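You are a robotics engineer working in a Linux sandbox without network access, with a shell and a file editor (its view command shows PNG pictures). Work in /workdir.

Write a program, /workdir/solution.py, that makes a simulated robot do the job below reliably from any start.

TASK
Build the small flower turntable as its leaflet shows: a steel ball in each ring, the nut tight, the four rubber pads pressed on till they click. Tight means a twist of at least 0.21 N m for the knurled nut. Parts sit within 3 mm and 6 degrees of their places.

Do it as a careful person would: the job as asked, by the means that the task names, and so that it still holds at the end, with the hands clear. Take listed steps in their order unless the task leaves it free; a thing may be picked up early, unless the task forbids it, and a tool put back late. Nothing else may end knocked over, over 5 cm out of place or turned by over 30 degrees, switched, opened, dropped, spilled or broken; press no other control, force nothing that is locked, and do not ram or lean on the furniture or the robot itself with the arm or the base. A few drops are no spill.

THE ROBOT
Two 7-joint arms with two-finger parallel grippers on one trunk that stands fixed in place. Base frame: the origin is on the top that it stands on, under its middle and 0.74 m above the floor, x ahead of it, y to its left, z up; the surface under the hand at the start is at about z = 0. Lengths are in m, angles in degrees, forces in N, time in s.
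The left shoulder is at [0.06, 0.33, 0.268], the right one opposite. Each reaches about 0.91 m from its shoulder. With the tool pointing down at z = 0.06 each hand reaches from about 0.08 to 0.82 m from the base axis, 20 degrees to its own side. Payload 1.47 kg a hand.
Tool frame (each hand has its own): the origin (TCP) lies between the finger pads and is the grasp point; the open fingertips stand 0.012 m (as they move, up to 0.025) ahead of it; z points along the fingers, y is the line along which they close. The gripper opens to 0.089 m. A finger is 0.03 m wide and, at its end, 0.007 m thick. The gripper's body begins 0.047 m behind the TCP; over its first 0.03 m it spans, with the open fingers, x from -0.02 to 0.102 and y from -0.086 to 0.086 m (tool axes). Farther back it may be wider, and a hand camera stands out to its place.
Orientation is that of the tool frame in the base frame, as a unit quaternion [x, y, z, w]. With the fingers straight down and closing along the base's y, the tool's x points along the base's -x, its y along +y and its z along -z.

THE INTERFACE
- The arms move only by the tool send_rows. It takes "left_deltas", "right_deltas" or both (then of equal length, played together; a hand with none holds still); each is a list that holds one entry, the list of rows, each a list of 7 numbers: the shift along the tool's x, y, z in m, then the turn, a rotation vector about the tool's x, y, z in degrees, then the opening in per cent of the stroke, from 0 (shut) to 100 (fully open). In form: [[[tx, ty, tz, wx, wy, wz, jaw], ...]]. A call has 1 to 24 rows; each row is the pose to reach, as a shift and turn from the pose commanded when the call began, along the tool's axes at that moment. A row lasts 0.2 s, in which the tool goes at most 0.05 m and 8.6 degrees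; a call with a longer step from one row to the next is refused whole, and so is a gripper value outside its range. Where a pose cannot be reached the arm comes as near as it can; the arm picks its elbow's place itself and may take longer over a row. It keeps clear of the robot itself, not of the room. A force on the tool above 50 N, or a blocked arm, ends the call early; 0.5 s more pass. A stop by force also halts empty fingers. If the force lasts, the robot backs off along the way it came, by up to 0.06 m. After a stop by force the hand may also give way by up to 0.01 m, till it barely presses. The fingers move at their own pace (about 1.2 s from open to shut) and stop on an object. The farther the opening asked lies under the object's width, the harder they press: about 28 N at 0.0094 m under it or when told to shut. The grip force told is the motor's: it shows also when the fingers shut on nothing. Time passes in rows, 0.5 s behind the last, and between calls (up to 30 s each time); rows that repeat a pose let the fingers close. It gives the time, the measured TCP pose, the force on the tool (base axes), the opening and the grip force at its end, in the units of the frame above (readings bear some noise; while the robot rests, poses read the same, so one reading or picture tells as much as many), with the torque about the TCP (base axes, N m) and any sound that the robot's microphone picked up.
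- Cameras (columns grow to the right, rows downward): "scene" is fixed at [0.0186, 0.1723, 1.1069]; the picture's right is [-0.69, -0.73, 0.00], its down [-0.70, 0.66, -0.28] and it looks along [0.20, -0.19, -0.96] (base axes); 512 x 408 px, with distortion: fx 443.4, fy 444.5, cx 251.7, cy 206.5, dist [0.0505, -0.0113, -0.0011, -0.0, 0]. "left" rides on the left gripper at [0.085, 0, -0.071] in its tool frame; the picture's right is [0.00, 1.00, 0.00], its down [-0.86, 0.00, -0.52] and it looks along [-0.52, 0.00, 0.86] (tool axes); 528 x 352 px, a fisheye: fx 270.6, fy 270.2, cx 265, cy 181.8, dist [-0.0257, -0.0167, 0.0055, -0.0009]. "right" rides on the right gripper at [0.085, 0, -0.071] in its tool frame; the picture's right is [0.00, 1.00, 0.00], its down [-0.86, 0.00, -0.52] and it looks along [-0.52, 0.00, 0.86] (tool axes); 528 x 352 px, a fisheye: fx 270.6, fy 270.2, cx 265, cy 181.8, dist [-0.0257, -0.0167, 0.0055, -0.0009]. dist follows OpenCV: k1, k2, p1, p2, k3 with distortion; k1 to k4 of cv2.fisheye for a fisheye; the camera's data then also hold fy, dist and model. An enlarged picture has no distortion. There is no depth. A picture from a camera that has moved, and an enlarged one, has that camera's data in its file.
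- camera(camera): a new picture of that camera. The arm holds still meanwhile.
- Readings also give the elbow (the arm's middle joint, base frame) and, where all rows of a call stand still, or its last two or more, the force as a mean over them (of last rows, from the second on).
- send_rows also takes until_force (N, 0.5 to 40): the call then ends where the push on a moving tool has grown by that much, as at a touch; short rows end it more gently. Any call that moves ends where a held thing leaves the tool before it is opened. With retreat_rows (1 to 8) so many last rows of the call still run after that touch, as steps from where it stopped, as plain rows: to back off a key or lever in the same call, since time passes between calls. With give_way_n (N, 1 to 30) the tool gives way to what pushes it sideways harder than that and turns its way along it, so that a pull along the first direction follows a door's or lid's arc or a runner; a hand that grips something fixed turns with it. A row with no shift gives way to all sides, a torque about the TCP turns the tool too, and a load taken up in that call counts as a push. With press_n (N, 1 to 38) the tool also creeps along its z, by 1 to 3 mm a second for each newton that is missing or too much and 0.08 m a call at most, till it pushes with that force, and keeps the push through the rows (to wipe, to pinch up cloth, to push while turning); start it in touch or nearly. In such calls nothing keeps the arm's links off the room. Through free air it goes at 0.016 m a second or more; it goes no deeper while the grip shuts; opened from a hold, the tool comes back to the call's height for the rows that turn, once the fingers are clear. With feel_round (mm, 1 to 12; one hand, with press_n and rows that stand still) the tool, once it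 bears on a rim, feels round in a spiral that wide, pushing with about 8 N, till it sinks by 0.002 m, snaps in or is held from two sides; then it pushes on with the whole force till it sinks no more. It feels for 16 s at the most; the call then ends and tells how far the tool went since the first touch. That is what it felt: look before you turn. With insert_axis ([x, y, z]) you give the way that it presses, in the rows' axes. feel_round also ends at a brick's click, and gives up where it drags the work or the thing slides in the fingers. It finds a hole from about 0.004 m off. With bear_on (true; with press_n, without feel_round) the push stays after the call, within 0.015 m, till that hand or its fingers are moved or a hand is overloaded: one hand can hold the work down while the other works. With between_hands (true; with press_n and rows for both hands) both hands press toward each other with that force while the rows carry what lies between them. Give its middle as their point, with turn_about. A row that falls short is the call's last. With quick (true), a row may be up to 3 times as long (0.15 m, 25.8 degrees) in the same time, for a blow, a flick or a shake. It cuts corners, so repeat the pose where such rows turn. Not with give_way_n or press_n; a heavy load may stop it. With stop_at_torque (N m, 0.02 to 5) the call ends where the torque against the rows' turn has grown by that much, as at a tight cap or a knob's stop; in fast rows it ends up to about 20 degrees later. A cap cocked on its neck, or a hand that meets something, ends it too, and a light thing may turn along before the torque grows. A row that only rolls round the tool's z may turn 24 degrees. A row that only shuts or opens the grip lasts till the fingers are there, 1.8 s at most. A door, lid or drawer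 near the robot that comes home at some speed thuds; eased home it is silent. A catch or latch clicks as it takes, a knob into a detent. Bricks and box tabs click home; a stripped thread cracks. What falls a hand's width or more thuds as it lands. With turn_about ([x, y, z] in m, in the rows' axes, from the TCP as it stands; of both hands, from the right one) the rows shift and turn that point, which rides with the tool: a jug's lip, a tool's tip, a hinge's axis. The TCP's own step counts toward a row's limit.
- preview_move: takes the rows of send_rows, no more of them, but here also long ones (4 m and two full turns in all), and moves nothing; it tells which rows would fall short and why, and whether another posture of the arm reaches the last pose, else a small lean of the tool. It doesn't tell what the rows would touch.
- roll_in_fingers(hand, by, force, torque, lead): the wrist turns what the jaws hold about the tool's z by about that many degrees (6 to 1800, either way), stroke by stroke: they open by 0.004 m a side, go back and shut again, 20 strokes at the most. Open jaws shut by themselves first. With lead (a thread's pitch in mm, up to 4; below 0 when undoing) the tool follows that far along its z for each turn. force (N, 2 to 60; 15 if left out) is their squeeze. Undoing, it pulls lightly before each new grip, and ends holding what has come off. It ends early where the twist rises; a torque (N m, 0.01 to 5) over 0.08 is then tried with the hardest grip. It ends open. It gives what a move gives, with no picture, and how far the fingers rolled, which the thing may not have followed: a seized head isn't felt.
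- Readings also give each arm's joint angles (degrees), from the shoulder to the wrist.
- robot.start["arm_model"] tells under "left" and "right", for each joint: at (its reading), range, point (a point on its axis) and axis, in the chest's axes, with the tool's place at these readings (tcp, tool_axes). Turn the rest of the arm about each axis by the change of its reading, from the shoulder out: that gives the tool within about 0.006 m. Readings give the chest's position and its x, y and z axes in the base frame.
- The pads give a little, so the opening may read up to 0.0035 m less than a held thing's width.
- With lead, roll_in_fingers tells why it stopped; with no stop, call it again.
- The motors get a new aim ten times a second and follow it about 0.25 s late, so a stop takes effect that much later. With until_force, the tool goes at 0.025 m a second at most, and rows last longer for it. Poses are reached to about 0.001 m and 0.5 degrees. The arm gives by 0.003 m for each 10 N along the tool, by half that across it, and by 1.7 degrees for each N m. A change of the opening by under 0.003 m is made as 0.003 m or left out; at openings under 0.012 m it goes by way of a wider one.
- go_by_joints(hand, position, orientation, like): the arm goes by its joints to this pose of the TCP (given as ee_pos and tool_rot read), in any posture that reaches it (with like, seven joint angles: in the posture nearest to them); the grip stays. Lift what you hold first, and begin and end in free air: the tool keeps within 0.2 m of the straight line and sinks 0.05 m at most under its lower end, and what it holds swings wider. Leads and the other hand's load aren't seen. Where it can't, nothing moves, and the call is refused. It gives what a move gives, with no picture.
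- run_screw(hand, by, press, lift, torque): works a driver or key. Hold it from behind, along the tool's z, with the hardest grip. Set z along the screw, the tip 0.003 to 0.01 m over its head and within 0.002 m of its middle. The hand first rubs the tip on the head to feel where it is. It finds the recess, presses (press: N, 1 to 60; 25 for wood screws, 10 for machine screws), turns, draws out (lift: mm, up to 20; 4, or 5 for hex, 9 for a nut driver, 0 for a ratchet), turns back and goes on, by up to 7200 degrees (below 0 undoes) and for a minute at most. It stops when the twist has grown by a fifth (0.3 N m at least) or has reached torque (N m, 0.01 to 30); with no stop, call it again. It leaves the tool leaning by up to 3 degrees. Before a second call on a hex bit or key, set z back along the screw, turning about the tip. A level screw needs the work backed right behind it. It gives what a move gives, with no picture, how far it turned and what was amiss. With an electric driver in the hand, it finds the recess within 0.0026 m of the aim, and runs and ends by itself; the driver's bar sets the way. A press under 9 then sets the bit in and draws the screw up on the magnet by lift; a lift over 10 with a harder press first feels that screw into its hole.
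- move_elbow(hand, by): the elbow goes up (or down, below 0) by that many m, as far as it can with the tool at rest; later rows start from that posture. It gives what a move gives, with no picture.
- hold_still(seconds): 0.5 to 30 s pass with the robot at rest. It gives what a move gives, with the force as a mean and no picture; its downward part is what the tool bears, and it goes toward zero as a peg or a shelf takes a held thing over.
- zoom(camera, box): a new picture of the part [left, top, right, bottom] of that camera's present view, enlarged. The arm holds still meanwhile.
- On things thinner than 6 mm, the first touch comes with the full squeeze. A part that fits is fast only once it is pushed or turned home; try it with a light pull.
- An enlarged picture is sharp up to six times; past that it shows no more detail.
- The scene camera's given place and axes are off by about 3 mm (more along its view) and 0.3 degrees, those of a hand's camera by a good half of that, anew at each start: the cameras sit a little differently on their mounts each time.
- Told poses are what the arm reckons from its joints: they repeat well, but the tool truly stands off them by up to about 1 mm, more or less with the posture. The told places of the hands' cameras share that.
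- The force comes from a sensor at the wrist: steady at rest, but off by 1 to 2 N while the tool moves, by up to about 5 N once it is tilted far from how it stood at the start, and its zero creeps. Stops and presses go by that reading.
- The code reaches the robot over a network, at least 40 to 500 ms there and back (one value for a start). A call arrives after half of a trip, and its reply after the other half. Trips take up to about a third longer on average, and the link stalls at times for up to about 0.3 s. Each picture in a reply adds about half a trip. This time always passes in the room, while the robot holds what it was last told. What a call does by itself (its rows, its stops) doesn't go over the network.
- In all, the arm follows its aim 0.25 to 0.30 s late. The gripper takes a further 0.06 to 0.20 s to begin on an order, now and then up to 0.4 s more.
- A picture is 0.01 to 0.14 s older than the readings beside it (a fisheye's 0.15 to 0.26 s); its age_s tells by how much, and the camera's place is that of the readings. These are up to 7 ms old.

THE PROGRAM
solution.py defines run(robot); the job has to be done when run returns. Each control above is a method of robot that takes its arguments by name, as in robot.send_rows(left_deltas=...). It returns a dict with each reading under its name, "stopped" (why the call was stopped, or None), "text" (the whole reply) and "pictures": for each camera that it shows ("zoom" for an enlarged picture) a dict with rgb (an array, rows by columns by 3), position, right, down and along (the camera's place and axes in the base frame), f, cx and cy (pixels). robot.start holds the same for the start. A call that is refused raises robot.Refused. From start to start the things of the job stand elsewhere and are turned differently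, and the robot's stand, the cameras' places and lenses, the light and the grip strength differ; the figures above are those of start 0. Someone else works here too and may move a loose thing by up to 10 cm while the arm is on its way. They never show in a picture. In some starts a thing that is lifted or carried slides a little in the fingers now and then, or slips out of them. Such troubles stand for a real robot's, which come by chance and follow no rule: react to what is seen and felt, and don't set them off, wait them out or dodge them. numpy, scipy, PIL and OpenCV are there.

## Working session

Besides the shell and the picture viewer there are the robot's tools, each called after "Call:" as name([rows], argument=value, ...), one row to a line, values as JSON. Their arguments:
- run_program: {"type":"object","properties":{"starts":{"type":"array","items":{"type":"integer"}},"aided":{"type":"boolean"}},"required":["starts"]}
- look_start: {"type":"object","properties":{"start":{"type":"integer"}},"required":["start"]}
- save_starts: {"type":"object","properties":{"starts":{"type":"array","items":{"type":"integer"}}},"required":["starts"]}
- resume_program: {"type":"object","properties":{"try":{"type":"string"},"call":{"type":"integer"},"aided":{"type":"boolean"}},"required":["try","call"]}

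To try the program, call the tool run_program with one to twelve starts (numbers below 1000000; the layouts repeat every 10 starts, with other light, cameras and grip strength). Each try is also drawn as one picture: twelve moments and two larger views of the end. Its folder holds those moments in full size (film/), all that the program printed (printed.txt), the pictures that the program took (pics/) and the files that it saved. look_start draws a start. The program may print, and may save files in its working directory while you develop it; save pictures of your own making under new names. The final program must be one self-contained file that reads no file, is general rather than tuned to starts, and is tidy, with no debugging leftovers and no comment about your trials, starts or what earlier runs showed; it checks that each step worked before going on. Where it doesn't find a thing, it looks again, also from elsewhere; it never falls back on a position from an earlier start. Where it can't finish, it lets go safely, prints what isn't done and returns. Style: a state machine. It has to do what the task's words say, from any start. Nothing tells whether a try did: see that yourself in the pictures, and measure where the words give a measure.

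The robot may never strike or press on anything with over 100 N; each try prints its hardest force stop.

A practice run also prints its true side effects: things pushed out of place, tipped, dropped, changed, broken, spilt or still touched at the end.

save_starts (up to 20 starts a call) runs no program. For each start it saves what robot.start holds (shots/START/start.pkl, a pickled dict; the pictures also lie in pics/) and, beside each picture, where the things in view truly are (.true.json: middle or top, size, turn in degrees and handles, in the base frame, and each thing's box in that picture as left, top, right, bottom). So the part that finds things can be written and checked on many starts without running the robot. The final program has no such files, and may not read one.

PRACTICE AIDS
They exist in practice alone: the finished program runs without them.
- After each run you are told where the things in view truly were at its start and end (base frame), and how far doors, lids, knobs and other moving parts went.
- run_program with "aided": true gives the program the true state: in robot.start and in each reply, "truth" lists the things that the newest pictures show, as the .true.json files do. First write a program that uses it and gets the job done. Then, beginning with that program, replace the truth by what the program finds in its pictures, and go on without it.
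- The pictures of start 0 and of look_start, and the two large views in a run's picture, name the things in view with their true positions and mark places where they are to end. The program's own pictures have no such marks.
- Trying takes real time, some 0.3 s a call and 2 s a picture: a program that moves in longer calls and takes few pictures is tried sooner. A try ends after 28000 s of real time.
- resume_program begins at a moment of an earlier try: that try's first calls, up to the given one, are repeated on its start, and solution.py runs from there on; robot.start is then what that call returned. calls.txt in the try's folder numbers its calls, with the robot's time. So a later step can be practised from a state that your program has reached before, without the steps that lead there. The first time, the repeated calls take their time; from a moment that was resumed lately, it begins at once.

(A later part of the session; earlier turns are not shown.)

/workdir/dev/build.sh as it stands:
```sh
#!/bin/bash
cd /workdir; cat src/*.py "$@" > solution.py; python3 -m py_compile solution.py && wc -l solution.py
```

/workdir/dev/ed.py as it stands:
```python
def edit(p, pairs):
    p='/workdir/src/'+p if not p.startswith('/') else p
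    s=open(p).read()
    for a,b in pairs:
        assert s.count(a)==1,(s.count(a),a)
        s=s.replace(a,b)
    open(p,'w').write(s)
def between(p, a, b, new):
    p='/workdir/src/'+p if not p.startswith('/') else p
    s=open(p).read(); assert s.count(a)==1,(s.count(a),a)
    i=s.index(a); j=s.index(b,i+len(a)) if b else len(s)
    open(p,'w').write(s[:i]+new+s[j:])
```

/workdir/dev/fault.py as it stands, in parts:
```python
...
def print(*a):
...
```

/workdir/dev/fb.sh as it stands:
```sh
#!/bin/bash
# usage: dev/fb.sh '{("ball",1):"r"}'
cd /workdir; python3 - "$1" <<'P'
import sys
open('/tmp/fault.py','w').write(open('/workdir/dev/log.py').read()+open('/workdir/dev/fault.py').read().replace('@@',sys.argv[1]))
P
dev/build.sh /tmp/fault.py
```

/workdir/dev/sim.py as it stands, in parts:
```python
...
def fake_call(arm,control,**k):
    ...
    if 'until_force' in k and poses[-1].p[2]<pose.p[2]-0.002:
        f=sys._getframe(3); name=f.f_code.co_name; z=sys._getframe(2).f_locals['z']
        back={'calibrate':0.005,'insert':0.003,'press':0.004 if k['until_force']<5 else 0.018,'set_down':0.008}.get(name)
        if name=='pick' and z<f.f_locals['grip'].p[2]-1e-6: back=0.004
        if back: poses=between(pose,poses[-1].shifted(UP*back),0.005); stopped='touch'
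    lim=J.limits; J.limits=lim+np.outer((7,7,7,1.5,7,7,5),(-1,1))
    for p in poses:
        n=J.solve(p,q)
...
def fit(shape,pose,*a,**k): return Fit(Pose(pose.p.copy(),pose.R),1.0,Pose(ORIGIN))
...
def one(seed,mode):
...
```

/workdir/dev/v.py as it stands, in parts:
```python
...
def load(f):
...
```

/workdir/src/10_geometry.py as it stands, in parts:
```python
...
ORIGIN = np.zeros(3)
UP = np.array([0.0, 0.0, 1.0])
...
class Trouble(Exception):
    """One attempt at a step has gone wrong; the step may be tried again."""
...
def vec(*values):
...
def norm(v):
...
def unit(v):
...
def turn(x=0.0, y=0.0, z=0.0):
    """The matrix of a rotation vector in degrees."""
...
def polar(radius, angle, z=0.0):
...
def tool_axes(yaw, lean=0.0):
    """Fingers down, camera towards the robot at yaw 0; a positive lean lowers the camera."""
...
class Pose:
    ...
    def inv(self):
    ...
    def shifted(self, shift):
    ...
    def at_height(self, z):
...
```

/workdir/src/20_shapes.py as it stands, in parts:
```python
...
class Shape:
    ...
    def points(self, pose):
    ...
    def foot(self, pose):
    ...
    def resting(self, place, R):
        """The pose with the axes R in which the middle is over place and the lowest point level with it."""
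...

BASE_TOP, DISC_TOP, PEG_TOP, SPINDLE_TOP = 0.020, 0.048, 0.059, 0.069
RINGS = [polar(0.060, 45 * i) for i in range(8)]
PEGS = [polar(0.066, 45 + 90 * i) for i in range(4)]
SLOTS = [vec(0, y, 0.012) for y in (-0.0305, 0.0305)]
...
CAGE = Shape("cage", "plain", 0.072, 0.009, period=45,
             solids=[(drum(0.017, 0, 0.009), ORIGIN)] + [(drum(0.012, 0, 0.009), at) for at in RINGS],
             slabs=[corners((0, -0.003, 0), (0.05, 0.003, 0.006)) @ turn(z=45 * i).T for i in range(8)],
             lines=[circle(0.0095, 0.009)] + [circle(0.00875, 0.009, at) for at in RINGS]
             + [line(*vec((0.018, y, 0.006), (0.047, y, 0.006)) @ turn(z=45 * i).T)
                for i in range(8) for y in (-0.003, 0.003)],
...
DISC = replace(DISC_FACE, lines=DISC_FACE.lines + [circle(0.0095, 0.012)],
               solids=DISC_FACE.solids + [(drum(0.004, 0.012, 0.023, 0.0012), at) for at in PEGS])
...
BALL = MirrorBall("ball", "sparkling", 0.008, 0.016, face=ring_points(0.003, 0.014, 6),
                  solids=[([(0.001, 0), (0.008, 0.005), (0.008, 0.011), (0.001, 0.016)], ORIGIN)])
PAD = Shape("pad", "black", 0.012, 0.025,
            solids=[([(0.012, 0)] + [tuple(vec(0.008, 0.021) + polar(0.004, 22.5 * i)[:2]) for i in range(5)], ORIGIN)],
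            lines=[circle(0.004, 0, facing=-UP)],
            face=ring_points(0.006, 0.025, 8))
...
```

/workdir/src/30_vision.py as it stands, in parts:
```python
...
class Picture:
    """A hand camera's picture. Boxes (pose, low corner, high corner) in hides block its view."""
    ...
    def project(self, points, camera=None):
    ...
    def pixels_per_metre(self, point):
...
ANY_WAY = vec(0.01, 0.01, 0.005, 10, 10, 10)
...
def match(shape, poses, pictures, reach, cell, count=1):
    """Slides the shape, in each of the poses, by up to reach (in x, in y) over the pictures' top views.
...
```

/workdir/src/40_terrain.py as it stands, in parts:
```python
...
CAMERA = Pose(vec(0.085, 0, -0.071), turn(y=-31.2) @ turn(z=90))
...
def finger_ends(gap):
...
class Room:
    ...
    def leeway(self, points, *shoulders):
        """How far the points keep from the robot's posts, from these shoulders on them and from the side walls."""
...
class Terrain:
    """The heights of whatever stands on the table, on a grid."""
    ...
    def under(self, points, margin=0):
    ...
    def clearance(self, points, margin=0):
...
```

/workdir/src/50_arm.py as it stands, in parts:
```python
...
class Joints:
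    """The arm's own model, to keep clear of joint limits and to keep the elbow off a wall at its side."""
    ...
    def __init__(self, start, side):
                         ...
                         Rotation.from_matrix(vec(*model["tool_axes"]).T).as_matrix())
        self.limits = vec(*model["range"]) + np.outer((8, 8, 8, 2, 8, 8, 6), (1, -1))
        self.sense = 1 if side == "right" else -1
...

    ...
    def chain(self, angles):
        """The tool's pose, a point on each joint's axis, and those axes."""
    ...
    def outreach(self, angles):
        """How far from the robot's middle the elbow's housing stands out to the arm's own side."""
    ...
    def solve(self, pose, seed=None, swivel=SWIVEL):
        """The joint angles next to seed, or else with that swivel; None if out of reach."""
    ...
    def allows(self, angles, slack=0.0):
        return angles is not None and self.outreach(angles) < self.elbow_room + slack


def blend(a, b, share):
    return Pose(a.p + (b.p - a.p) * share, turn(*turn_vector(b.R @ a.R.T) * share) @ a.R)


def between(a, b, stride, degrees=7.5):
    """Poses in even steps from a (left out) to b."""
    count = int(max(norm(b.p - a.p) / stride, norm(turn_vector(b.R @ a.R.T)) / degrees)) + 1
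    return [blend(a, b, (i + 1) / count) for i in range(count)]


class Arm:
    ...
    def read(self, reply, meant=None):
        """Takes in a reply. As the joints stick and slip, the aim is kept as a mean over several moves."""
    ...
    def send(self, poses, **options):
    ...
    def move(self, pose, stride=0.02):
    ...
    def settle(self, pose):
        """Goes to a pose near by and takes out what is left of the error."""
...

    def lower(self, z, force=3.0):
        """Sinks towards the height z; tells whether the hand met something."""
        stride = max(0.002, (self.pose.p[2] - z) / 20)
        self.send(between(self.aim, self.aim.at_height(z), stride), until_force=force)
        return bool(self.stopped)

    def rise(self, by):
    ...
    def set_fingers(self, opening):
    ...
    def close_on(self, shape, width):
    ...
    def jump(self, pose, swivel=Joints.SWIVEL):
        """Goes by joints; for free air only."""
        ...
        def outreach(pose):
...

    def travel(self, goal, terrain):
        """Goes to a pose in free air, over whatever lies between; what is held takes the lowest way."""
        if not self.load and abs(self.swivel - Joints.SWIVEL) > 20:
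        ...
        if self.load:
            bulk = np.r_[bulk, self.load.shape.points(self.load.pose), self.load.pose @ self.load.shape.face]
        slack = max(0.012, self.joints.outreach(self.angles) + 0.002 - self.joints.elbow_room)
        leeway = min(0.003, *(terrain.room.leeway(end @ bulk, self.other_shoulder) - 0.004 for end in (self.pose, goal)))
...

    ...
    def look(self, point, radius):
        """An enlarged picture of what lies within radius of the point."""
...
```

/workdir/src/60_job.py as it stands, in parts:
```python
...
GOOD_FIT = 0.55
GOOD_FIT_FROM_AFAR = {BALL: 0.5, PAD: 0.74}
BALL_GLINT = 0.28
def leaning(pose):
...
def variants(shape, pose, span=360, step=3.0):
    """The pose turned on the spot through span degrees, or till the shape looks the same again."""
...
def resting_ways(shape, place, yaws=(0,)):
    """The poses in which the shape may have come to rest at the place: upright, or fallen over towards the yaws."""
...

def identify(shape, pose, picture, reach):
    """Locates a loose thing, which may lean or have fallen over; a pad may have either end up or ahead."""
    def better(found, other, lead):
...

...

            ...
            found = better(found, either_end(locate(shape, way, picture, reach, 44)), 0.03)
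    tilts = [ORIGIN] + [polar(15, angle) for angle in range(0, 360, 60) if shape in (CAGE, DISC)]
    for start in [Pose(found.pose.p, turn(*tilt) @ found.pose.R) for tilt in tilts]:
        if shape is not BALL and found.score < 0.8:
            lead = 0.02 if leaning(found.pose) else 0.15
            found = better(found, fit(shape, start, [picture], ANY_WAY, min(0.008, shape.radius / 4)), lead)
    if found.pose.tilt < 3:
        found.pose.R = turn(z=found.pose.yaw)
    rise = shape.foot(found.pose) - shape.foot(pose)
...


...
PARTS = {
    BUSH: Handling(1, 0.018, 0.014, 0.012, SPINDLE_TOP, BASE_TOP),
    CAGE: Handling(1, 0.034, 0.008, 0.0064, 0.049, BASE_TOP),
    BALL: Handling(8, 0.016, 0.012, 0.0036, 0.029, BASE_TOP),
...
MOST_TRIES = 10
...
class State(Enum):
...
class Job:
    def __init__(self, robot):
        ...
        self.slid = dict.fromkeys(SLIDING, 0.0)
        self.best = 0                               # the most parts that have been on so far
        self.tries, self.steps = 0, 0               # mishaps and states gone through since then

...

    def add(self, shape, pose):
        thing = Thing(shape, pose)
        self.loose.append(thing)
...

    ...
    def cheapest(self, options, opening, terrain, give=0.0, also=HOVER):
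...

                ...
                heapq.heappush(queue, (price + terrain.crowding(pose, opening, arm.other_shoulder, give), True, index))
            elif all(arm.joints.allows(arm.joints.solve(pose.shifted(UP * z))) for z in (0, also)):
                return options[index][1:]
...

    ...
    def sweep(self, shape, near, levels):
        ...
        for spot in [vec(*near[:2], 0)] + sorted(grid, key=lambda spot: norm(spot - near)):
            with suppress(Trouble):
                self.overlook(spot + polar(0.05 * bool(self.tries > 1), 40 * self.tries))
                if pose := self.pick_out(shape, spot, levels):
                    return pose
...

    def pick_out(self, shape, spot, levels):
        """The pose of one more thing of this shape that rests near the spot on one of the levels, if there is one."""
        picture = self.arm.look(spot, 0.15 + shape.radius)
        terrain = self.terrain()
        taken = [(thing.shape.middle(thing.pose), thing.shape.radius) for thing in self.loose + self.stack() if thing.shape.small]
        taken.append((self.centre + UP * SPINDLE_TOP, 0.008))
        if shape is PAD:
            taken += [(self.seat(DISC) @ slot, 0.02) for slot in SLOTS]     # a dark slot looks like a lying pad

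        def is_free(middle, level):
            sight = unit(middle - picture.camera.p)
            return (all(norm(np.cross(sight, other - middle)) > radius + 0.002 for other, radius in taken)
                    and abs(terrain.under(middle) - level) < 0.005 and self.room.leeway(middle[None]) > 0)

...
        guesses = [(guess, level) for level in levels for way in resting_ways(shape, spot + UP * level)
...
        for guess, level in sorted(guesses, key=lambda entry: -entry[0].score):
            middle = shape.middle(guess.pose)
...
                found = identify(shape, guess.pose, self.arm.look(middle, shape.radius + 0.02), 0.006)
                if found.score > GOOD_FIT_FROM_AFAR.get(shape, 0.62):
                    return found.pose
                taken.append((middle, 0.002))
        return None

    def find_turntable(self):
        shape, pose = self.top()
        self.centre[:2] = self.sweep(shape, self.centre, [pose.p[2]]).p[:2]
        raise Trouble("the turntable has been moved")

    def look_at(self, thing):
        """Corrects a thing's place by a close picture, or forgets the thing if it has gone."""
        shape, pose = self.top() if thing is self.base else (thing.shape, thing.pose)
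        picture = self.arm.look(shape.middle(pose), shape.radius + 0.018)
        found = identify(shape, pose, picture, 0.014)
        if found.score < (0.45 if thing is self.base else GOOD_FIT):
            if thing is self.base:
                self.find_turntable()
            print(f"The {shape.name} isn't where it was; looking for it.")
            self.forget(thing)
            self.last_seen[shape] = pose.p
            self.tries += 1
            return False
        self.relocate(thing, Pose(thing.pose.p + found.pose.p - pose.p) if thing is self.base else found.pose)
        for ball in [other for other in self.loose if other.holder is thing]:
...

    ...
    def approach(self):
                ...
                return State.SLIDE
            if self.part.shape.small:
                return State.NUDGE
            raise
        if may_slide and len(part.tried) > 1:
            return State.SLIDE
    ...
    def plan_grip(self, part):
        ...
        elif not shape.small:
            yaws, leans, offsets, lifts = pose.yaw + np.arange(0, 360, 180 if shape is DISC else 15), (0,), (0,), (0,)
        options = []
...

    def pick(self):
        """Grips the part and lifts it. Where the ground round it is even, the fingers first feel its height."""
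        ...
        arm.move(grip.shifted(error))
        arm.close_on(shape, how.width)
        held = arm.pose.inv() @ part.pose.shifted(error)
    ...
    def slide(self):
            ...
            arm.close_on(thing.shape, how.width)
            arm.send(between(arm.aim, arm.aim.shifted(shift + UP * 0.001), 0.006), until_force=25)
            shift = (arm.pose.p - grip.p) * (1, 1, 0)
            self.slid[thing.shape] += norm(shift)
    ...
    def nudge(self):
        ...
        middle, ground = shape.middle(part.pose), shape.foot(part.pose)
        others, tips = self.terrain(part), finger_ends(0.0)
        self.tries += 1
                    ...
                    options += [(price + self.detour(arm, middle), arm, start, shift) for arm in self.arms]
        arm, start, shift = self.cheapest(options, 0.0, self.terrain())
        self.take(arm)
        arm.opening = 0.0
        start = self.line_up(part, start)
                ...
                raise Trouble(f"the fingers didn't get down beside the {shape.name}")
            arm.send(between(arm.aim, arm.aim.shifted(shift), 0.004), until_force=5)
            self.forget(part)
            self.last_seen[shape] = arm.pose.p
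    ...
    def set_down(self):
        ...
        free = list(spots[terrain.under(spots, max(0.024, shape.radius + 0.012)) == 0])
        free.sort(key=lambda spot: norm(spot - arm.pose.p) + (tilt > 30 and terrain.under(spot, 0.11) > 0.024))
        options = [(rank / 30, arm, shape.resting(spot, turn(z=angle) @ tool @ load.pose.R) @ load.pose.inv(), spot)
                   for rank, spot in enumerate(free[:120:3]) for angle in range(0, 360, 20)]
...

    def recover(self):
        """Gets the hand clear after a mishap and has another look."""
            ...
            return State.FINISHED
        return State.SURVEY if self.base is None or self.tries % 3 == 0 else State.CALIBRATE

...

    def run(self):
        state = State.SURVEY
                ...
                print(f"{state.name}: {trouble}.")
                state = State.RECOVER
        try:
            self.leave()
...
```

```bash
cd /workdir; python3 dev/mont.py /tmp/m.png 3 1.1 400 runs/035_start35/f096_disc.jpg runs/035_start34/f201_disc.jpg runs/035_start30/f273_disc.jpg; a=$(grep -n "FAULT disc" runs/035_start34/log.txt | tail -1 | cut -d: -f1); sed -n "$a,\$p" runs/035_start34/log.txt | grep -E "fit#.*disc score (0.[5-9]|1)|== (pick|set_d)|!!|until_f" | sed -E 's/ sw=.*out=\S+//' | cut -c1-130 | head -16; echo;  grep -B8 -m1 "finds no way" runs/035_start31/log.txt | cut -c1-170; echo; sed -n 50,140p runs/035_start30/log.txt | grep -E "score (0.[5-9]|1)|==|!!" | cut -c1-110 | head -30
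```

```text
!! FAULT disc share 0.86 at [372.3  -49.45  79.54] t=777.0
!! MOUNT: the disc slipped out of the fingers.
!! SEARCH: the disc is nowhere to be seen.
    fit#286 disc score 0.90 at [371.51  12.02  42.03] moved [-3.77 -4.35 22.01] yaw 71.5 tilt 26.0
    fit#287 disc score 0.91 at [370.99  12.18  41.94] moved [-0.51  0.16 -0.09] yaw 71.5 tilt 26.0
== pick disc t=872.6
   879.9 l send_ n=21 {'until_force': 3.0} p=[372.3  23.5  74.1] gap=52.4 F=[0.5, 0.2, -1.9] stopped in row 20 (left hand): TOUCH;
!! PICK: the fingers didn't get down beside the disc.
    fit#288 disc score 0.90 at [371.3   12.08  42.09] moved [ 0.3  -0.11  0.15] yaw 71.5 tilt 26.0
== pick disc t=894.7
   901.0 l send_ n=21 {'until_force': 3.0} p=[373.3  23.4  73.7] gap=52.4 F=[0.1, -0.4, -1.3] stopped in row 20 (left hand): TOUCH
!! PICK: the fingers didn't get down beside the disc.
!! APPROACH: there is no room or reach for the hand.
!! APPROACH: there is no room or reach for the hand.
!! APPROACH: there is no room or reach for the hand.
!! APPROACH: there is no room or reach for the hand.

== pick cage t=255.3
   257.0 r send_ n=4  p=[ 180.3 -160.    36. ] gap=41.6 F=[0.0, 0.1, 0.1] sw=17 q4,7=[180, -41] out=0.474  
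   257.8 r send_ n=1  p=[ 180.1 -160.3   35.8] gap=41.6 F=[0.4, -0.1, 0.0] sw=16 q4,7=[181, -40] out=0.476  
   259.0 r send_ n=3 {'until_force': 3.0} p=[ 180.1 -160.4   30. ] gap=41.6 F=[0.1, 0.2, -0.1] sw=16 q4,7=[181, -40] out=0.469  
   259.9 r send_ n=1  p=[ 180.2 -160.6   30. ] gap=41.6 F=[-0.1, 0.2, 0.0] sw=16 q4,7=[180, -41] out=0.467  
   261.3 r send_ n=1  p=[ 180.3 -160.3   30.5] gap=32.7 F=[0.5, 0.3, 2.4] sw=16 q4,7=[180, -40] out=0.468  
   262.3 r send_ n=2  p=[ 179.8 -160.5   46.2] gap=32.7 F=[0.3, 0.0, -0.3] sw=17 q4,7=[180, -40] out=0.487  
== mount cage t=262.3
!! MOUNT: the right arm finds no way.

    fit#6 base score 0.93 at [258.25 118.68   0.56] moved [ 1.48 -1.15 -0.25] yaw 0.0 tilt 0.3
    fit#7 base score 0.96 at [257.63 118.15   0.8 ] moved [-0.62 -0.52  0.11] yaw 0.0 tilt 0.3
    fit#8 base score 0.91 at [259.69 118.1    0.34] moved [-0.56 -0.58 -0.36] yaw 0.0 tilt 0.1
    fit#9 base score 0.90 at [258.84 116.59   0.31] moved [-1.41 -0.09 -0.39] yaw 0.0 tilt 0.2
    fit#10 base score 0.91 at [258.65 117.61   0.69] moved [ 0.4  -1.07  0.  ] yaw 0.0 tilt 0.0 mount [-0.58  
== calibrate bush t=112.6
== inspect bush t=112.6
    fit#11 base score 0.89 at [258.71 117.68   0.53] moved [ 0.46  1.01 -0.16] yaw 0.0 tilt 0.0
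== approach bush t=114.6
!! The bush isn't where it was; looking for it.
== approach bush t=122.4
== search bush t=122.4
    fit#38 bush score 0.59 at [397.4   72.08  -0.02] moved [ 0.   -0.02 -0.02] yaw 0.0 tilt 0.0
    fit#41 bush score 0.58 at [397.41  72.09  -0.02] moved [-0.69  0.69 -0.02] yaw 0.0 tilt 0.0
    fit#42 bush score 0.59 at [397.4   72.08  -0.02] moved [ 0.   -0.02 -0.02] yaw 0.0 tilt 0.0
    fit#45 bush score 0.58 at [397.41  72.09  -0.02] moved [-0.69  0.69 -0.02] yaw 0.0 tilt 0.0
    fit#62 bush score 0.58 at [397.15  71.54  -1.87] moved [-0.25 -0.55 -1.85] yaw 0.0 tilt 1.5
    fit#63 bush score 0.54 at [469.64 -90.45  29.17] moved [-0.5   1.67  0.17] yaw 1.6 tilt 90.0
    fit#65 bush score 0.51 at [469.74 -93.19  29.38] moved [-0.4   2.43  0.38] yaw 1.7 tilt 90.0
    fit#66 bush score 0.53 at [469.57 -89.34  28.84] moved [-0.43 -0.44 -0.16] yaw 1.1 tilt 90.0
```

View /tmp/m.png

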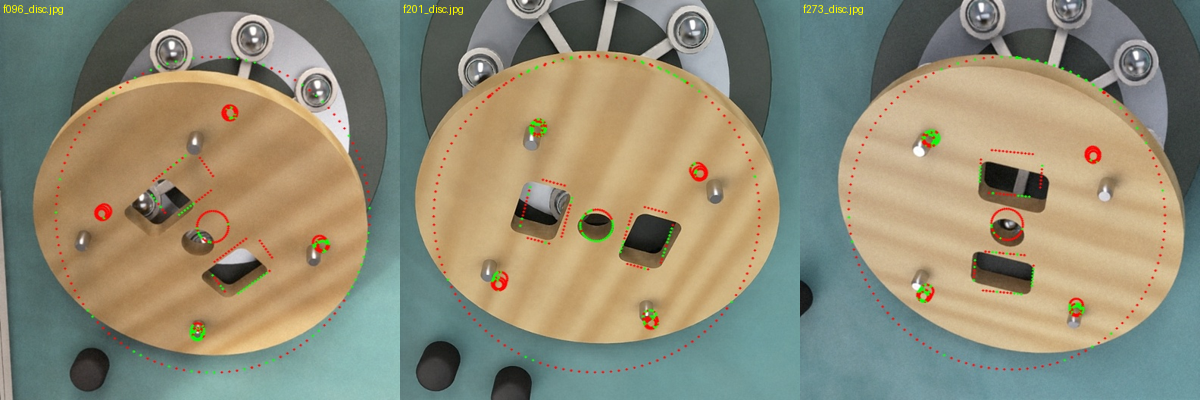

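```bash
cd /workdir; a=$(grep -n "isn't where" runs/035_start30/log.txt | head -1 | cut -d: -f1); b=$(grep -n "has been moved" runs/035_start30/log.txt | head -1 | cut -d: -f1); sed -n "$a,$((b+12))p" runs/035_start30/log.txt | grep -vE "score 0\.[0-5]" | sed -E 's/ sw=.*out=\S+//' | cut -c1-125 | tail -62
```

```text
   153.5 r go_by n=0  p=[ 299.5 -330.4  519.7] gap=88.7 F=[0.2, 0.0, -0.2]  
   155.1 l go_by n=0  p=[319.7  68.1 353.1] gap=88.7 F=[0.0, -0.4, 1.0]  
   156.5 l go_by n=0  p=[319.9 241.3 355.2] gap=88.7 F=[-0.3, -0.7, 0.6]  
   158.1 l go_by n=0  p=[320.  394.4 358.3] gap=88.7 F=[-0.3, -0.4, 0.4]  
   159.8 l go_by n=0  p=[300.3 329.8 519.4] gap=88.7 F=[-0.1, 0.0, -0.1]  
     cage [ 258. -105.    0.] 12
     disc [267. 381.   0.] 80
     ball block [ 210. -282.    0.] 85
     nut [ 429.  -148.5    0. ] 0
     bush [397.5  73.5   0. ] 0
     pad [540. 339.   0.] 0
     pad [402.  199.5   0. ] 0
     pad [444. 327.   0.] 0
     pad [505.5 433.5   0. ] 0
     washer [423. -66.   0.] 0
    walls (np.float64(-0.4959999999999998), np.float64(0.7080000000000013))
== calibrate bush t=159.8
== inspect bush t=159.8
   184.9 l send_ n=16  p=[257.1 117.5 160. ] gap=88.7 F=[-0.1, -0.2, 0.1]  
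    fit#88 base score 0.90 at [258.77 118.46   1.16] moved [ 0.77 -0.54  0.36] yaw 0.0 tilt 0.0
== approach bush t=184.9
   188.0 l send_ n=9  p=[398.1  73.3  97. ] gap=31.6 F=[-0.2, -0.2, 0.0]  
    fit#90 bush score 0.96 at [397.82  73.27   0.18] moved [ 0.32 -0.23  0.18] yaw 0.0 tilt 0.0
== pick bush t=188.0
   189.5 l send_ n=3  p=[396.9  73.2  56.9] gap=31.6 F=[-0.2, -0.2, -0.1]  
   190.4 l send_ n=1  p=[397.2  73.6  56.8] gap=31.6 F=[-0.1, -0.2, 0.1]  
   191.2 l send_ n=1  p=[398.1  73.3  57. ] gap=31.6 F=[-0.1, -0.1, -0.2]  
   195.6 l send_ n=19 {'until_force': 3.0} p=[398.1  73.3  24.7] gap=32.0 F=[-0.2, -0.1, 0.6] stopped in row 19 (left hand): 
   196.4 l send_ n=1  p=[397.4  73.6  37. ] gap=31.6 F=[-0.2, -0.2, -0.2]  
   197.9 l send_ n=1  p=[397.3  73.1  37.2] gap=16.8 F=[-0.3, -0.3, 0.1]  
   198.9 l send_ n=2  p=[397.   73.   52.8] gap=16.8 F=[-0.1, -0.3, -0.6]  
== mount bush t=198.9
   203.4 l send_ n=18  p=[258.9 118.7 137. ] gap=16.8 F=[0.1, -0.1, -0.6]  
   204.3 l send_ n=1  p=[258.7 118.4 136.7] gap=16.8 F=[-0.1, -0.2, -0.7]  
    fit#91 bush score 0.87 at [259.24 118.56 100.21] moved [ 0.19 -0.02  0.12] yaw -75.2 tilt 0.4
    fit#92 pin score 0.95 at [258.14 118.38  69.8 ] moved [-0.62 -0.08  0.  ] yaw 0.0 tilt 0.0
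   205.6 l send_ n=2  p=[257.2 119.  108.6] gap=16.8 F=[-0.3, -0.1, -0.6]  
   206.4 l send_ n=1  p=[258.3 118.6 109.8] gap=16.8 F=[-0.2, -0.1, -0.7]  
   207.3 l send_ n=1  p=[257.1 118.8 109.4] gap=16.8 F=[0.1, 0.0, -0.6]  
   212.1 l send_ n=20 {'until_force': 4.0} p=[257.7 118.1  57.4] gap=16.8 F=[0.1, -0.3, 0.1] stopped in row 20 (left hand): T
   213.3 l send_ n=1  p=[257.7 118.1  57.3] gap=26.0 F=[-0.2, -0.2, -0.3]  
   214.8 l send_ n=4  p=[257.3 118.8  97.6] gap=26.0 F=[-0.7, -0.4, -0.1]  
== inspect bush t=214.8
   218.3 l go_by n=0  p=[257.2 118.8  97.6] gap=26.0 F=[-0.3, -0.3, 0.0]  
   220.3 l send_ n=7  p=[259.  118.7 161.2] gap=26.0 F=[-0.1, -0.1, -0.1]  
   223.8 l send_ n=11  p=[330.7 219.7 400.2] gap=26.0 F=[-0.4, -0.2, 0.0]  
   225.8 l go_by n=0  p=[229.4 189.  352.8] gap=26.0 F=[-0.3, -0.3, 0.2]  
   227.7 l send_ n=1  p=[229.5 188.5 352.9] gap=88.7 F=[-0.5, -0.4, 0.3]  
    fit#97 base score 0.87 at [244.19  90.13   1.16] moved [-1.57 -0.34  0.36] yaw 0.0 tilt 0.0
!! INSPECT: the turntable has been moved.
== recover bush t=227.7
== calibrate bush t=227.7
== inspect bush t=227.7
   230.7 l send_ n=9  p=[244.9  90.5 160.5] gap=88.7 F=[-0.3, 0.0, 0.0]  
    fit#98 base score 0.87 at [243.73  91.06   0.59] moved [-0.47  0.93 -0.21] yaw 0.0 tilt 0.0
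    fit#99 bush score 0.73 at [243.69  90.57  20.53] moved [-0.04 -0.49 -0.28] yaw 0.0 tilt 0.0
== approach cage t=230.7
   232.2 l go_by n=0  p=[245.1  90.2 160.4] gap=88.7 F=[-0.4, 0.1, -0.3]  
   235.1 l send_ n=11  p=[ 257.8 -104.5   89.1] gap=41.7 F=[0.0, -0.1, 0.0]  
    fit#100 cage score 0.89 at [ 259.55 -102.55    0.05] moved [-0.45  0.45  0.05] yaw 10.9 tilt 0.0
== pick cage t=235.1
   236.9 l send_ n=4  p=[ 259.5 -102.3   36. ] gap=41.7 F=[-0.5, -0.2, 0.0]  
```

```bash
cd /workdir; grep -A3 " 214.8 l" runs/035_start30/log.txt | cut -c1-170; cat > /tmp/t12.py <<'E'
exec(open('/workdir/dev/v.py').read())
st=load('/workdir/shots/0/start.pkl'); J=Joints(st,'left')
for yaw in (0,90,180,270):
  P=Pose(vec(.2573,.1188,.0976),tool_axes(yaw))
  for sw in (0,20,50):
    a,b=J.solve(P,swivel=sw),J.solve(P)
    if a is None or b is None: continue
    d=np.array([J.chain(q)[0].p-P.p for q in np.linspace(a,b,11)])
    print(yaw,sw,(d[norm(d).argmax()]*1000).round(1))
E
python3 /tmp/t12.py; grep -h "go_by" -B1 runs/028*/log.txt | awk '/go_by/{ if (match($0,/p=\[[^]]*\]/)) {s=substr($0,RSTART+3,RLENGTH-4); split(s,a," "); if (a[3]<200) n++} } END{print n, "low jumps in 4 tries"}'
```

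```text
   214.8 l send_ n=4  p=[257.3 118.8  97.6] gap=26.0 F=[-0.7, -0.4, -0.1] sw=-201 q4,7=[160, -116] out=0.571  
== inspect bush t=214.8
   218.3 l go_by n=0  p=[257.2 118.8  97.6] gap=26.0 F=[-0.3, -0.3, 0.0] sw=-19 q4,7=[162, -164] out=0.423  
   220.3 l send_ n=7  p=[259.  118.7 161.2] gap=26.0 F=[-0.1, -0.1, -0.1] sw=-19 q4,7=[157, -152] out=0.435  
0 0 [ 0.1 -0.3  1. ]
0 20 [ 0.4 -0.8  3. ]
0 50 [ 1.  -2.   7.4]
90 0 [ 0.1 -0.3  1. ]
90 20 [ 0.4 -0.8  3. ]
90 50 [ 1.  -2.   7.4]
180 0 [ 0.1 -0.3  1. ]
180 20 [ 0.4 -0.8  3. ]
180 50 [ 1.  -2.   7.4]
270 0 [ 0.1 -0.3  1. ]
270 20 [ 0.4 -0.8  3. ]
270 50 [ 1.  -2.   7.4]
52 low jumps in 4 tries
```

```bash
cd /workdir; awk '$1>=159 && $1<=215 && /sw=/' runs/035_start30/log.txt | sed -E "s/ gap=.* sw=/ sw=/; s/stopped.*//" | cut -c1-120 | tail -18; grep -n "176\.\|17[0-9]\.[0-9] l" runs/035_start30/log.txt | head -3; echo; for f in runs/02[4-9]*/log.txt runs/03*/log.txt; do grep -o "sw=-\?[0-9]*" $f | cut -d= -f2 | sort -n | sed -n '1p;$p' | tr '\n' ' ' ; echo -n "| "; done
```

```text
   159.8 l go_by n=0  p=[300.3 329.8 519.4] sw=-28 q4,7=[95, -98] out=0.388  
   184.9 l send_ n=16  p=[257.1 117.5 160. ] sw=-37 q4,7=[156, -112] out=0.407  
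   188.0 l send_ n=9  p=[398.1  73.3  97. ] sw=-87 q4,7=[136, -75] out=0.417  
   189.5 l send_ n=3  p=[396.9  73.2  56.9] sw=-73 q4,7=[138, -66] out=0.426  
   190.4 l send_ n=1  p=[397.2  73.6  56.8] sw=-73 q4,7=[138, -66] out=0.426  
   191.2 l send_ n=1  p=[398.1  73.3  57. ] sw=-72 q4,7=[138, -66] out=0.426  
   195.6 l send_ n=19 {'until_force': 3.0} p=[398.1  73.3  24.7] sw=-60 q4,7=[137, -60] out=0.426 
   196.4 l send_ n=1  p=[397.4  73.6  37. ] sw=-65 q4,7=[138, -63] out=0.427  
   197.9 l send_ n=1  p=[397.3  73.1  37.2] sw=-65 q4,7=[137, -63] out=0.427  
   198.9 l send_ n=2  p=[397.   73.   52.8] sw=-71 q4,7=[138, -66] out=0.426  
   203.4 l send_ n=18  p=[258.9 118.7 137. ] sw=-210 q4,7=[157, -117] out=0.588  
   204.3 l send_ n=1  p=[258.7 118.4 136.7] sw=-209 q4,7=[157, -117] out=0.585  
   205.6 l send_ n=2  p=[257.2 119.  108.6] sw=-205 q4,7=[160, -116] out=0.575  
   206.4 l send_ n=1  p=[258.3 118.6 109.8] sw=-205 q4,7=[160, -117] out=0.575  
   207.3 l send_ n=1  p=[257.1 118.8 109.4] sw=-205 q4,7=[160, -117] out=0.576  
   212.1 l send_ n=20 {'until_force': 4.0} p=[257.7 118.1  57.4] sw=-188 q4,7=[162, -116] out=0.533 
   213.3 l send_ n=1  p=[257.7 118.1  57.3] sw=-188 q4,7=[162, -116] out=0.533  
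   214.8 l send_ n=4  p=[257.3 118.8  97.6] sw=-201 q4,7=[160, -116] out=0.571  

-105 53 | -78 50 | -166 134 | -106 54 | -179 60 | -87 36 | -96 54 | -178 58 | -143 42 | -105 24 | -124 104 | -85 38 | -114 39 | -96 49 | -244 80 | -105 31 | -107 22 | -94 134 | -107 14 | -185 134 | -110 137 | -173 63 | -175 50 | -178 41 | -179 63 | -106 52 | -185 41 | -96 54 | -178 41 | -167 57 | -85 34 | -210 54 | -180 110 | -203 34 | -114 39 | 
```

```bash
cd /workdir; a=$(grep -n "FAULT cage" runs/035_start31/log.txt | tail -1 | cut -d: -f1); b=$(grep -n "finds no way" runs/035_start31/log.txt | head -1 | cut -d: -f1); sed -n "$a,${b}p" runs/035_start31/log.txt | grep -E "sw=|== |score 0.[89]" | sed -E "s/ gap=.* sw=/ sw=/; s/stopped.*//" | cut -c1-110 | tail -26 | head -18
```

```text
== pick cage t=231.1
   232.9 r send_ n=3  p=[ 220.7 -115.4   66. ] sw=-15 q4,7=[174, -70] out=0.443  
   236.3 r send_ n=14 {'until_force': 3.0} p=[ 220.7 -115.2   43. ] sw=-11 q4,7=[174, -73] out=0.428 
   237.1 r send_ n=1  p=[ 220.9 -115.4   43.6] sw=-11 q4,7=[174, -73] out=0.429  
   238.5 r send_ n=1  p=[ 220.9 -115.5   43.7] sw=-11 q4,7=[174, -73] out=0.429  
   239.6 r send_ n=2  p=[ 220.8 -115.5   59.3] sw=-11 q4,7=[174, -70] out=0.441  
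== set_down cage t=239.6
   241.9 r send_ n=5  p=[ 179.8 -159.7   50.2] sw=14 q4,7=[180, -40] out=0.489  
   245.0 r send_ n=15 {'until_force': 3.0} p=[ 180.  -159.4   30.6] sw=14 q4,7=[180, -41] out=0.467 
   246.1 r send_ n=1  p=[ 180.  -159.4   30.5] sw=14 q4,7=[180, -41] out=0.467  
   247.7 r send_ n=5  p=[ 179.6 -160.7   80.7] sw=16 q4,7=[178, -40] out=0.515  
== inspect cage t=247.7
   250.4 r send_ n=10  p=[242.5  12.2 160.9] sw=1 q4,7=[140, -34] out=0.412  
    fit#55 base score 0.86 at [242.96  12.43   0.18] moved [ 0.25  0.7  -0.3 ] yaw 0.0 tilt 0.0
== approach cage t=250.4
   252.4 r go_by n=0  p=[242.4  11.9 161.4] sw=-20 q4,7=[140, -37] out=0.405  
   255.3 r send_ n=11  p=[ 180.6 -160.3   90.5] sw=4 q4,7=[177, -46] out=0.504  
    fit#61 cage score 0.89 at [ 180.11 -160.6    -0.13] moved [ 0.11 -0.6  -0.13] yaw 5.8 tilt 0.0
```

```bash
cd /workdir; python3 -c "
import pickle;print(pickle.load(open('shots/0/start.pkl','rb'))['arm_model']['right']['range'])"; cat > /tmp/e.py <<'E'
exec(open('/workdir/dev/ed.py').read())
edit('20_shapes.py',[("BASE_TOP, DISC_TOP, PEG_TOP, SPINDLE_TOP = 0.020, 0.048, 0.059, 0.069\n","BASE_TOP, DISC_TOP, PEG_TOP, SPINDLE_TOP = 0.020, 0.048, 0.059, 0.069\nSPOKE_TOP = 0.006\n"),
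("(0.05, 0.003, 0.006)) @","(0.05, 0.003, SPOKE_TOP)) @"),("vec((0.018, y, 0.006), (0.047, y, 0.006))","vec((0.018, y, SPOKE_TOP), (0.047, y, SPOKE_TOP))")])
edit('50_arm.py',[
("np.outer((8, 8, 8, 2, 8, 8, 6), (1, -1))","np.outer((8, 8, 8, 0, 8, 8, 6), (1, -1))"),
("""        return angles is not None and self.outreach(angles) < self.elbow_room + slack
""","""        return angles is not None and self.outreach(angles) < self.elbow_room + slack

    def reaches(self, pose):
        \"\"\"Whether the arm can work at the pose, with the elbow in and not folded to its limit.\"\"\"
        angles = self.solve(pose)
        return self.allows(angles) and angles[3] < self.limits[3, 1] - 3.5

    def stray(self, start, end):
        \"\"\"How far the hand strays from where it is on the straight way between two postures.\"\"\"
        marks = [self.chain(angles)[0] @ vec(ORIGIN, CAMERA.p) for angles in np.linspace(start, end, 9)]
        return norm(marks - marks[0]).max()
"""),
("""    def lower(self, z, force=3.0):
        \"\"\"Sinks towards the height z; tells whether the hand met something.\"\"\"
        stride = max(0.002, (self.pose.p[2] - z) / 20)
        self.send(between(self.aim, self.aim.at_height(z), stride), until_force=force)
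        return bool(self.stopped)
""","""    def advance(self, shift, force=3.0):
        \"\"\"Moves gently by the shift; tells whether the hand met something.\"\"\"
        self.send(between(self.aim, self.aim.shifted(shift), max(0.002, norm(shift) / 20)), until_force=force)
        return bool(self.stopped)

    def lower(self, z, force=3.0):
        return self.advance(UP * (z - self.aim.p[2]), force)
"""),
("""    def travel(self, goal, terrain):
""","""    def swing_elbow_in(self):
        \"\"\"Takes the usual posture again; where the hand would stray in that, it is first lifted clear.\"\"\"
        angles = self.joints.solve(self.pose)
        stray = 0.0 if angles is None else self.joints.stray(self.angles, angles)
        if stray > 0.01:
            self.move(self.aim.at_height(max(self.aim.p[2], 0.16 + min(stray, 0.08))), 0.03)
        self.jump(self.pose)

    def travel(self, goal, terrain):
"""),
("""            with suppress(Trouble):
                self.jump(self.pose)
""","""            with suppress(Trouble):
                self.swing_elbow_in()
"""),
("""            bulk = np.r_[bulk, self.load.shape.points(self.load.pose), self.load.pose @ self.load.shape.face]
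""","""            rim = np.concatenate(self.load.shape.pieces)
            bulk = np.concatenate([bulk] + [self.load.pose @ (rim * (share, share, 1)) for share in (1, 0.75, 0.5, 0.25)])
"""),
])
edit('60_job.py',[
("""def identify(shape, pose, picture, reach):
""","""def locate_leaning(shape, place, picture):
    \"\"\"Finds a large flat part that has one edge on the table near the place and leans on something.\"\"\"
    fits = []
    for tilt in (14, 28):
        ways = [shape.resting(place, turn(*polar(tilt, angle))) for angle in range(0, 360, 30)]
        poses = [pose for way in ways for pose in variants(shape, way, step=5.0)]
        fits += [fit(shape, rough.pose, [picture], ANY_WAY, 0.008) for rough in match(shape, poses, [picture], 0.024, 0.002, 2)]
    return max(fits, key=lambda found: found.score)


def identify(shape, pose, picture, reach):
"""),
("""    tilts = [ORIGIN] + [polar(15, angle) for angle in range(0, 360, 60) if shape in (CAGE, DISC)]
    for start in [Pose(found.pose.p, turn(*tilt) @ found.pose.R) for tilt in tilts]:
        if shape is not BALL and found.score < 0.8:
            lead = 0.02 if leaning(found.pose) else 0.15
            found = better(found, fit(shape, start, [picture], ANY_WAY, min(0.008, shape.radius / 4)), lead)
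""","""    if shape is not BALL and found.score < 0.8:
        found = better(found, fit(shape, found.pose, [picture], ANY_WAY, min(0.008, shape.radius / 4)), 0.15)
    if shape in (CAGE, DISC) and found.score < 0.7:
        found = better(found, locate_leaning(shape, pose.p * (1, 1, 0), picture), 0.1)
"""),
("elif all(arm.joints.allows(arm.joints.solve(pose.shifted(UP * z))) for z in (0, also)):","elif arm.joints.reaches(pose) and arm.joints.reaches(pose.shifted(UP * also)):"),
("yaws, leans, offsets, lifts = pose.yaw + np.arange(0, 360, 180 if shape is DISC else 15), (0,), (0,), (0,)","yaws, leans, offsets = pose.yaw + np.arange(0, 360, 180 if shape is DISC else 15), (0,), (0,)"),
("""            if self.part.shape.small:
                return State.NUDGE
            raise
""","""            if self.part.shape.small and len(part.tried) < 3:
                return State.NUDGE
            self.lose(part)
            raise
"""),
("""            self.forget(thing)
            self.last_seen[shape] = pose.p
            self.tries += 1
""","""            self.lose(thing)
            self.tries += 1
"""),
("""    def add(self, shape, pose):
""","""    def lose(self, thing):
        self.forget(thing)
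        self.last_seen[thing.shape] = thing.pose.p

    def add(self, shape, pose):
"""),
("""        self.tries += 1
        options = []
        for angle, length, aside""","""        self.lose(part)
        self.tries += 1
        options = []
        for angle, length, aside"""),
("""        arm, start, shift = self.cheapest(options, 0.0, self.terrain())
        self.take(arm)
""","""        arm, start, shift = self.cheapest(options, 0.0, terrain)
        self.loose.append(part)
        self.take(arm)
"""),
("others, tips = self.terrain(part), finger_ends(0.0)","terrain, others, tips = self.terrain(), self.terrain(part), finger_ends(0.0)"),
("""            arm.send(between(arm.aim, arm.aim.shifted(shift), 0.004), until_force=5)
""","""            arm.advance(shift, 5.0)
"""),
("""            arm.send(between(arm.aim, arm.aim.shifted(shift + UP * 0.001), 0.006), until_force=25)
""","""            arm.advance(shift + UP * 0.001, 25.0)
"""),
("""        free.sort(key=lambda spot: norm(spot - arm.pose.p) + (tilt > 30 and terrain.under(spot, 0.11) > 0.024))
""","""        free.sort(key=lambda spot: norm(spot - arm.pose.p) + 0.3 * (self.room.leeway(spot[None]) < 0.15)
                  + (tilt > 30 and terrain.under(spot, 0.11) > 0.024))
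"""),
])
between('60_job.py','    def pick_out(','    def find_turntable','''    def pick_out(self, shape, spot, levels):
        """The pose of one more thing of this shape that rests near the spot on one of the levels, if there is one."""
        picture = self.arm.look(spot, 0.15 + shape.radius)
        terrain, walls = self.terrain(), Terrain([], self.room)
        taken = [(thing.shape.middle(thing.pose), thing.shape.radius) for thing in self.loose + self.stack() if thing.shape.small]
        taken.append((self.centre + UP * SPINDLE_TOP, 0.008))
        if shape is PAD:
            taken += [(self.seat(DISC) @ slot, 0.02) for slot in SLOTS]     # a dark slot looks like a lying pad

        def is_free(middle, level):
            sight = unit(middle - picture.camera.p)
            return (all(norm(np.cross(sight, other - middle)) > radius + 0.002 for other, radius in taken)
                    and abs(terrain.under(middle) - level) < 0.005
                    and walls.under(middle) < 0.005 and self.room.leeway(middle[None]) > 0)

        def examine(pose):
            return identify(shape, pose, self.arm.look(shape.middle(pose), shape.radius + 0.02), 0.006)

        cell = 0.0007 if shape is BALL else 0.0012 if shape.small else 0.003
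        guesses = [(guess, level) for level in levels for way in resting_ways(shape, spot + UP * level)
                   for guess in match(shape, variants(shape, way, step=5.0), [picture], 0.15, cell, 25 if shape.small else 2)]
        sure, doubtful = SURE_FIT.get(shape, 0.62), []
        for guess, level in sorted(guesses, key=lambda entry: -entry[0].score):
            middle = shape.middle(guess.pose)
            if guess.score > 0.2 and (not shape.small or is_free(middle, level)):
                found = examine(guess.pose)
                if found.score > sure:
                    return found.pose
                doubtful += [found] * (found.score > sure - 0.15)
                taken.append((middle, 0.002))
        for found in sorted(doubtful, key=lambda found: -found.score)[:2]:
            self.hover(shape.middle(found.pose) + UP * 0.1, [self.arm])
            found = examine(found.pose)
            if found.score > sure:
                return found.pose
        return None

''')
edit('60_job.py',[("GOOD_FIT_FROM_AFAR = {","SURE_FIT = {")])
between('60_job.py','    def pick(self):','        arm.close_on(shape, how.width)','''    def ground_below(self, part, ends):
        """How far the fingers' ends, beside the part, are over something even that shows its height; else None."""
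        if part.shape is CAGE:
            return (part.pose.inv() @ ends)[:, 2].min() - SPOKE_TOP
        terrain = self.terrain(part)
        drops = [terrain.clearance(ends + polar(0.002, angle)) for angle in range(0, 360, 90)]
        even = np.ptp(drops) < 0.0005 and ends[:, 2].min() - drops[0] > part.shape.foot(part.pose) - 0.002
        return drops[0] if even and not leaning(part.pose) else None

    def pick(self):
        """Grips the part and lifts it. Where they can, the fingers first feel its height."""
        arm, part, grip = self.arm, self.part, self.grip
        shape, how = part.shape, PARTS[part.shape]
        axis = part.pose.R[:, 2] if leaning(part.pose) else UP
        ends = grip @ finger_ends(arm.opening)
        tips, drop = (ends @ axis).min(), self.ground_below(part, ends)
        arm.settle(grip.shifted(axis * ((shape.points(part.pose) @ axis).max() + 0.004 - tips)))
        depth = (arm.aim.p - grip.p) @ axis
        if drop is None:
            down, error = not arm.advance(-axis * depth) or (arm.pose.p - grip.p) @ axis < 0.002, ORIGIN
        else:
            down = arm.advance(-axis * (depth + drop + 0.004))
            error = axis * (((arm.pose @ finger_ends(arm.gap)) @ axis).min() - tips + drop)
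        if not down or norm(error) > 0.003:
            raise Trouble(f"the fingers didn't get down beside the {shape.name}")
        arm.move(grip.shifted(error))
''')
between('60_job.py','    def recover(self):','    def run(self):','''    def let_go(self):
        """Lowers the held part onto whatever is under it."""
        arm = self.arm
        arm.load = None
        arm.lower(0.0)
        arm.set_fingers(arm.gap + 0.012)
        arm.rise(0.1)

    def recover(self):
        """Gets the hand clear after a mishap and has another look."""
        self.tries += 1
        arm = self.arm
        start_afresh = self.base is None or self.tries % 3 == 0
        if self.tries > MOST_TRIES and not (arm and arm.pose.p[2] < 0.13):
            return State.FINISHED
        if arm and arm.load:
            if not self.setting_down:
                arm.rise(max(0.01, SPINDLE_TOP + 0.015 - arm.load.shape.foot(arm.pose @ arm.load.pose)))
                return State.SET_DOWN
            self.let_go()
        if arm and arm.pose.p[2] < 0.2:
            self.last_seen[self.kind] = arm.pose.p
        if arm and arm.pose.p[2] < 0.13:
            arm.set_fingers(max(arm.opening, arm.gap + 0.008))
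            arm.rise(0.14 - arm.pose.p[2])
        if self.tries > MOST_TRIES:
            return State.FINISHED
        return State.SURVEY if start_afresh else State.CALIBRATE

    def leave(self):
        """Puts down what is still held and takes the hands away."""
        if self.arm and self.arm.load:
            self.let_go()
        self.take(None)

''')
edit('60_job.py',[
("""        start_afresh = self.base is None or self.tries % 3 == 0
        if self.tries > MOST_TRIES and not (arm and arm.pose.p[2] < 0.13):
            return State.FINISHED
""",""),
("State.SURVEY if start_afresh else","State.SURVEY if self.base is None or self.tries % 3 == 0 else"),
("if not self.setting_down:","if self.failed is not State.SET_DOWN:"),
("""                state = State.RECOVER
""","""                self.failed, state = state, State.RECOVER
"""),
("""        self.best = 0  ""","""        self.failed = None                          # the state in which the latest mishap came
        self.best = 0  """),
])
E
python3 /tmp/e.py; dev/build.sh; sed -i "s/back={'calibrate':0.005,'insert':0.003,'press':0.004 if k\['until_force'\]<5 else 0.018,'set_down':0.008}.get(name)/XX/" dev/sim.py; python3 - <<'E'
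s=open('/workdir/dev/sim.py').read()
a=s.index("        f=sys._getframe(3); name"); b=s.index("        if back: poses")
s=s[:a]+"""        f=sys._getframe(3)
        if f.f_code.co_name=='lower': f=f.f_back
        name=f.f_code.co_name
        back={'calibrate':0.005,'insert':0.003,'press':0.004 if k['until_force']<5 else 0.018,'set_down':0.008}.get(name)
        if name=='pick' and f.f_locals['drop'] is not None: back=0.004
"""+s[b:]
open('/workdir/dev/sim.py','w').write(s)
E
(python3 dev/sim.py 0 5 none & python3 dev/sim.py 5 10 none; wait)
```

```text
[[-175.0, 175.0], [-116.0, 118.0], [-175.0, 175.0], [-3.0, 181.0], [-175.0, 175.0], [-95.0, 178.0], [-175.0, 175.0]]
1785 solution.py
5 L5  OK 12s out-0.078 
0 L0  OK 13s out-0.002 slide ball block -0.079>-0.039; slide disc -0.017>0.012
6 L6  OK 11s out-0.079 
1 L1  OK 12s out-0.084 slide disc -0.048>0.008
7 L7  OK 12s out-0.080 
2 L2  OK 11s out-0.087 
8 L8  OK 11s out-0.015 slide disc -0.010>0.007
3 L3  OK 11s out0.001 slide disc -0.052>0.008
9 L9  OK 10s out-0.001 
4 L4  OK 11s out-0.087 
```

```bash
cd /workdir; grep -c "== slide disc" runs/02[6-9]*/log.txt runs/03*/log.txt | grep -v ":0"; wc -l src/*; cat > /tmp/t13.py <<'E'
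exec(open('/workdir/dev/v.py').read())
for run,p in (('035_start35',vec(.377,.005,0)),('035_start34',vec(.370,.027,0)),('035_start30',vec(.264,.152,0))):
    fs=sorted(glob.glob(f'/workdir/runs/{run}/pics/*_zoom.json'))
    n=0
    for f in fs[::-1]:
        d=json.load(open(f))
        if d['position'][2]>0.4:
            P=Picture(load(f[:-5]+'.png'),table=vec(-0.3,0.05))
            if norm(P.project(p)-P.size/2)<70 and P.pixels_per_metre(p)>1700:
                t=time.time(); F=identify(DISC,Pose(p),P,0.006); print(run,f[-14:],F.pose.p,round(F.score,2),round(F.pose.tilt),round(time.time()-t,1)); n+=1
                if n==4: break
E
python3 /tmp/t13.py
```

```text
runs/026_start21/log.txt:1
runs/028_start38/log.txt:1
runs/031_start23/log.txt:1
runs/031_start31/log.txt:1
runs/032_start23/log.txt:1
runs/032_start31/log.txt:1
runs/034_start33/log.txt:1
runs/035_start30/log.txt:1
  106 src/10_geometry.py
  162 src/20_shapes.py
  210 src/30_vision.py
  123 src/40_terrain.py
  286 src/50_arm.py
  898 src/60_job.py
 1785 total
035_start35 /536_zoom.json [0.3835 0.0038 0.0473] 0.86 28 2.9
035_start35 /531_zoom.json [0.3835 0.0034 0.0469] 0.89 28 2.8
035_start35 /530_zoom.json [0.3836 0.0034 0.0473] 0.88 28 2.9
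035_start35 /527_zoom.json [0.3833 0.0039 0.0474] 0.89 28 2.9
035_start34 /531_zoom.json [0.372  0.0109 0.0433] 0.9 26 3.0
035_start34 /530_zoom.json [0.372  0.0109 0.0432] 0.91 26 2.9
035_start34 /487_zoom.json [0.3723 0.0105 0.0432] 0.93 26 2.9
035_start34 /486_zoom.json [0.3722 0.0105 0.0433] 0.93 26 2.8
035_start30 /638_zoom.json [0.2613 0.1425 0.0403] 0.88 27 2.8
035_start30 /635_zoom.json [0.2611 0.1424 0.04  ] 0.91 27 2.9
035_start30 /634_zoom.json [0.2611 0.1424 0.04  ] 0.9 27 2.9
035_start30 /633_zoom.json [0.2611 0.1425 0.04  ] 0.9 27 2.9
```

```bash
cd /workdir; dev/fb.sh '{"cage":(3,0.45),"disc":(4,0.4),"stop":"disc"}'
```

```text
1875 solution.py
```

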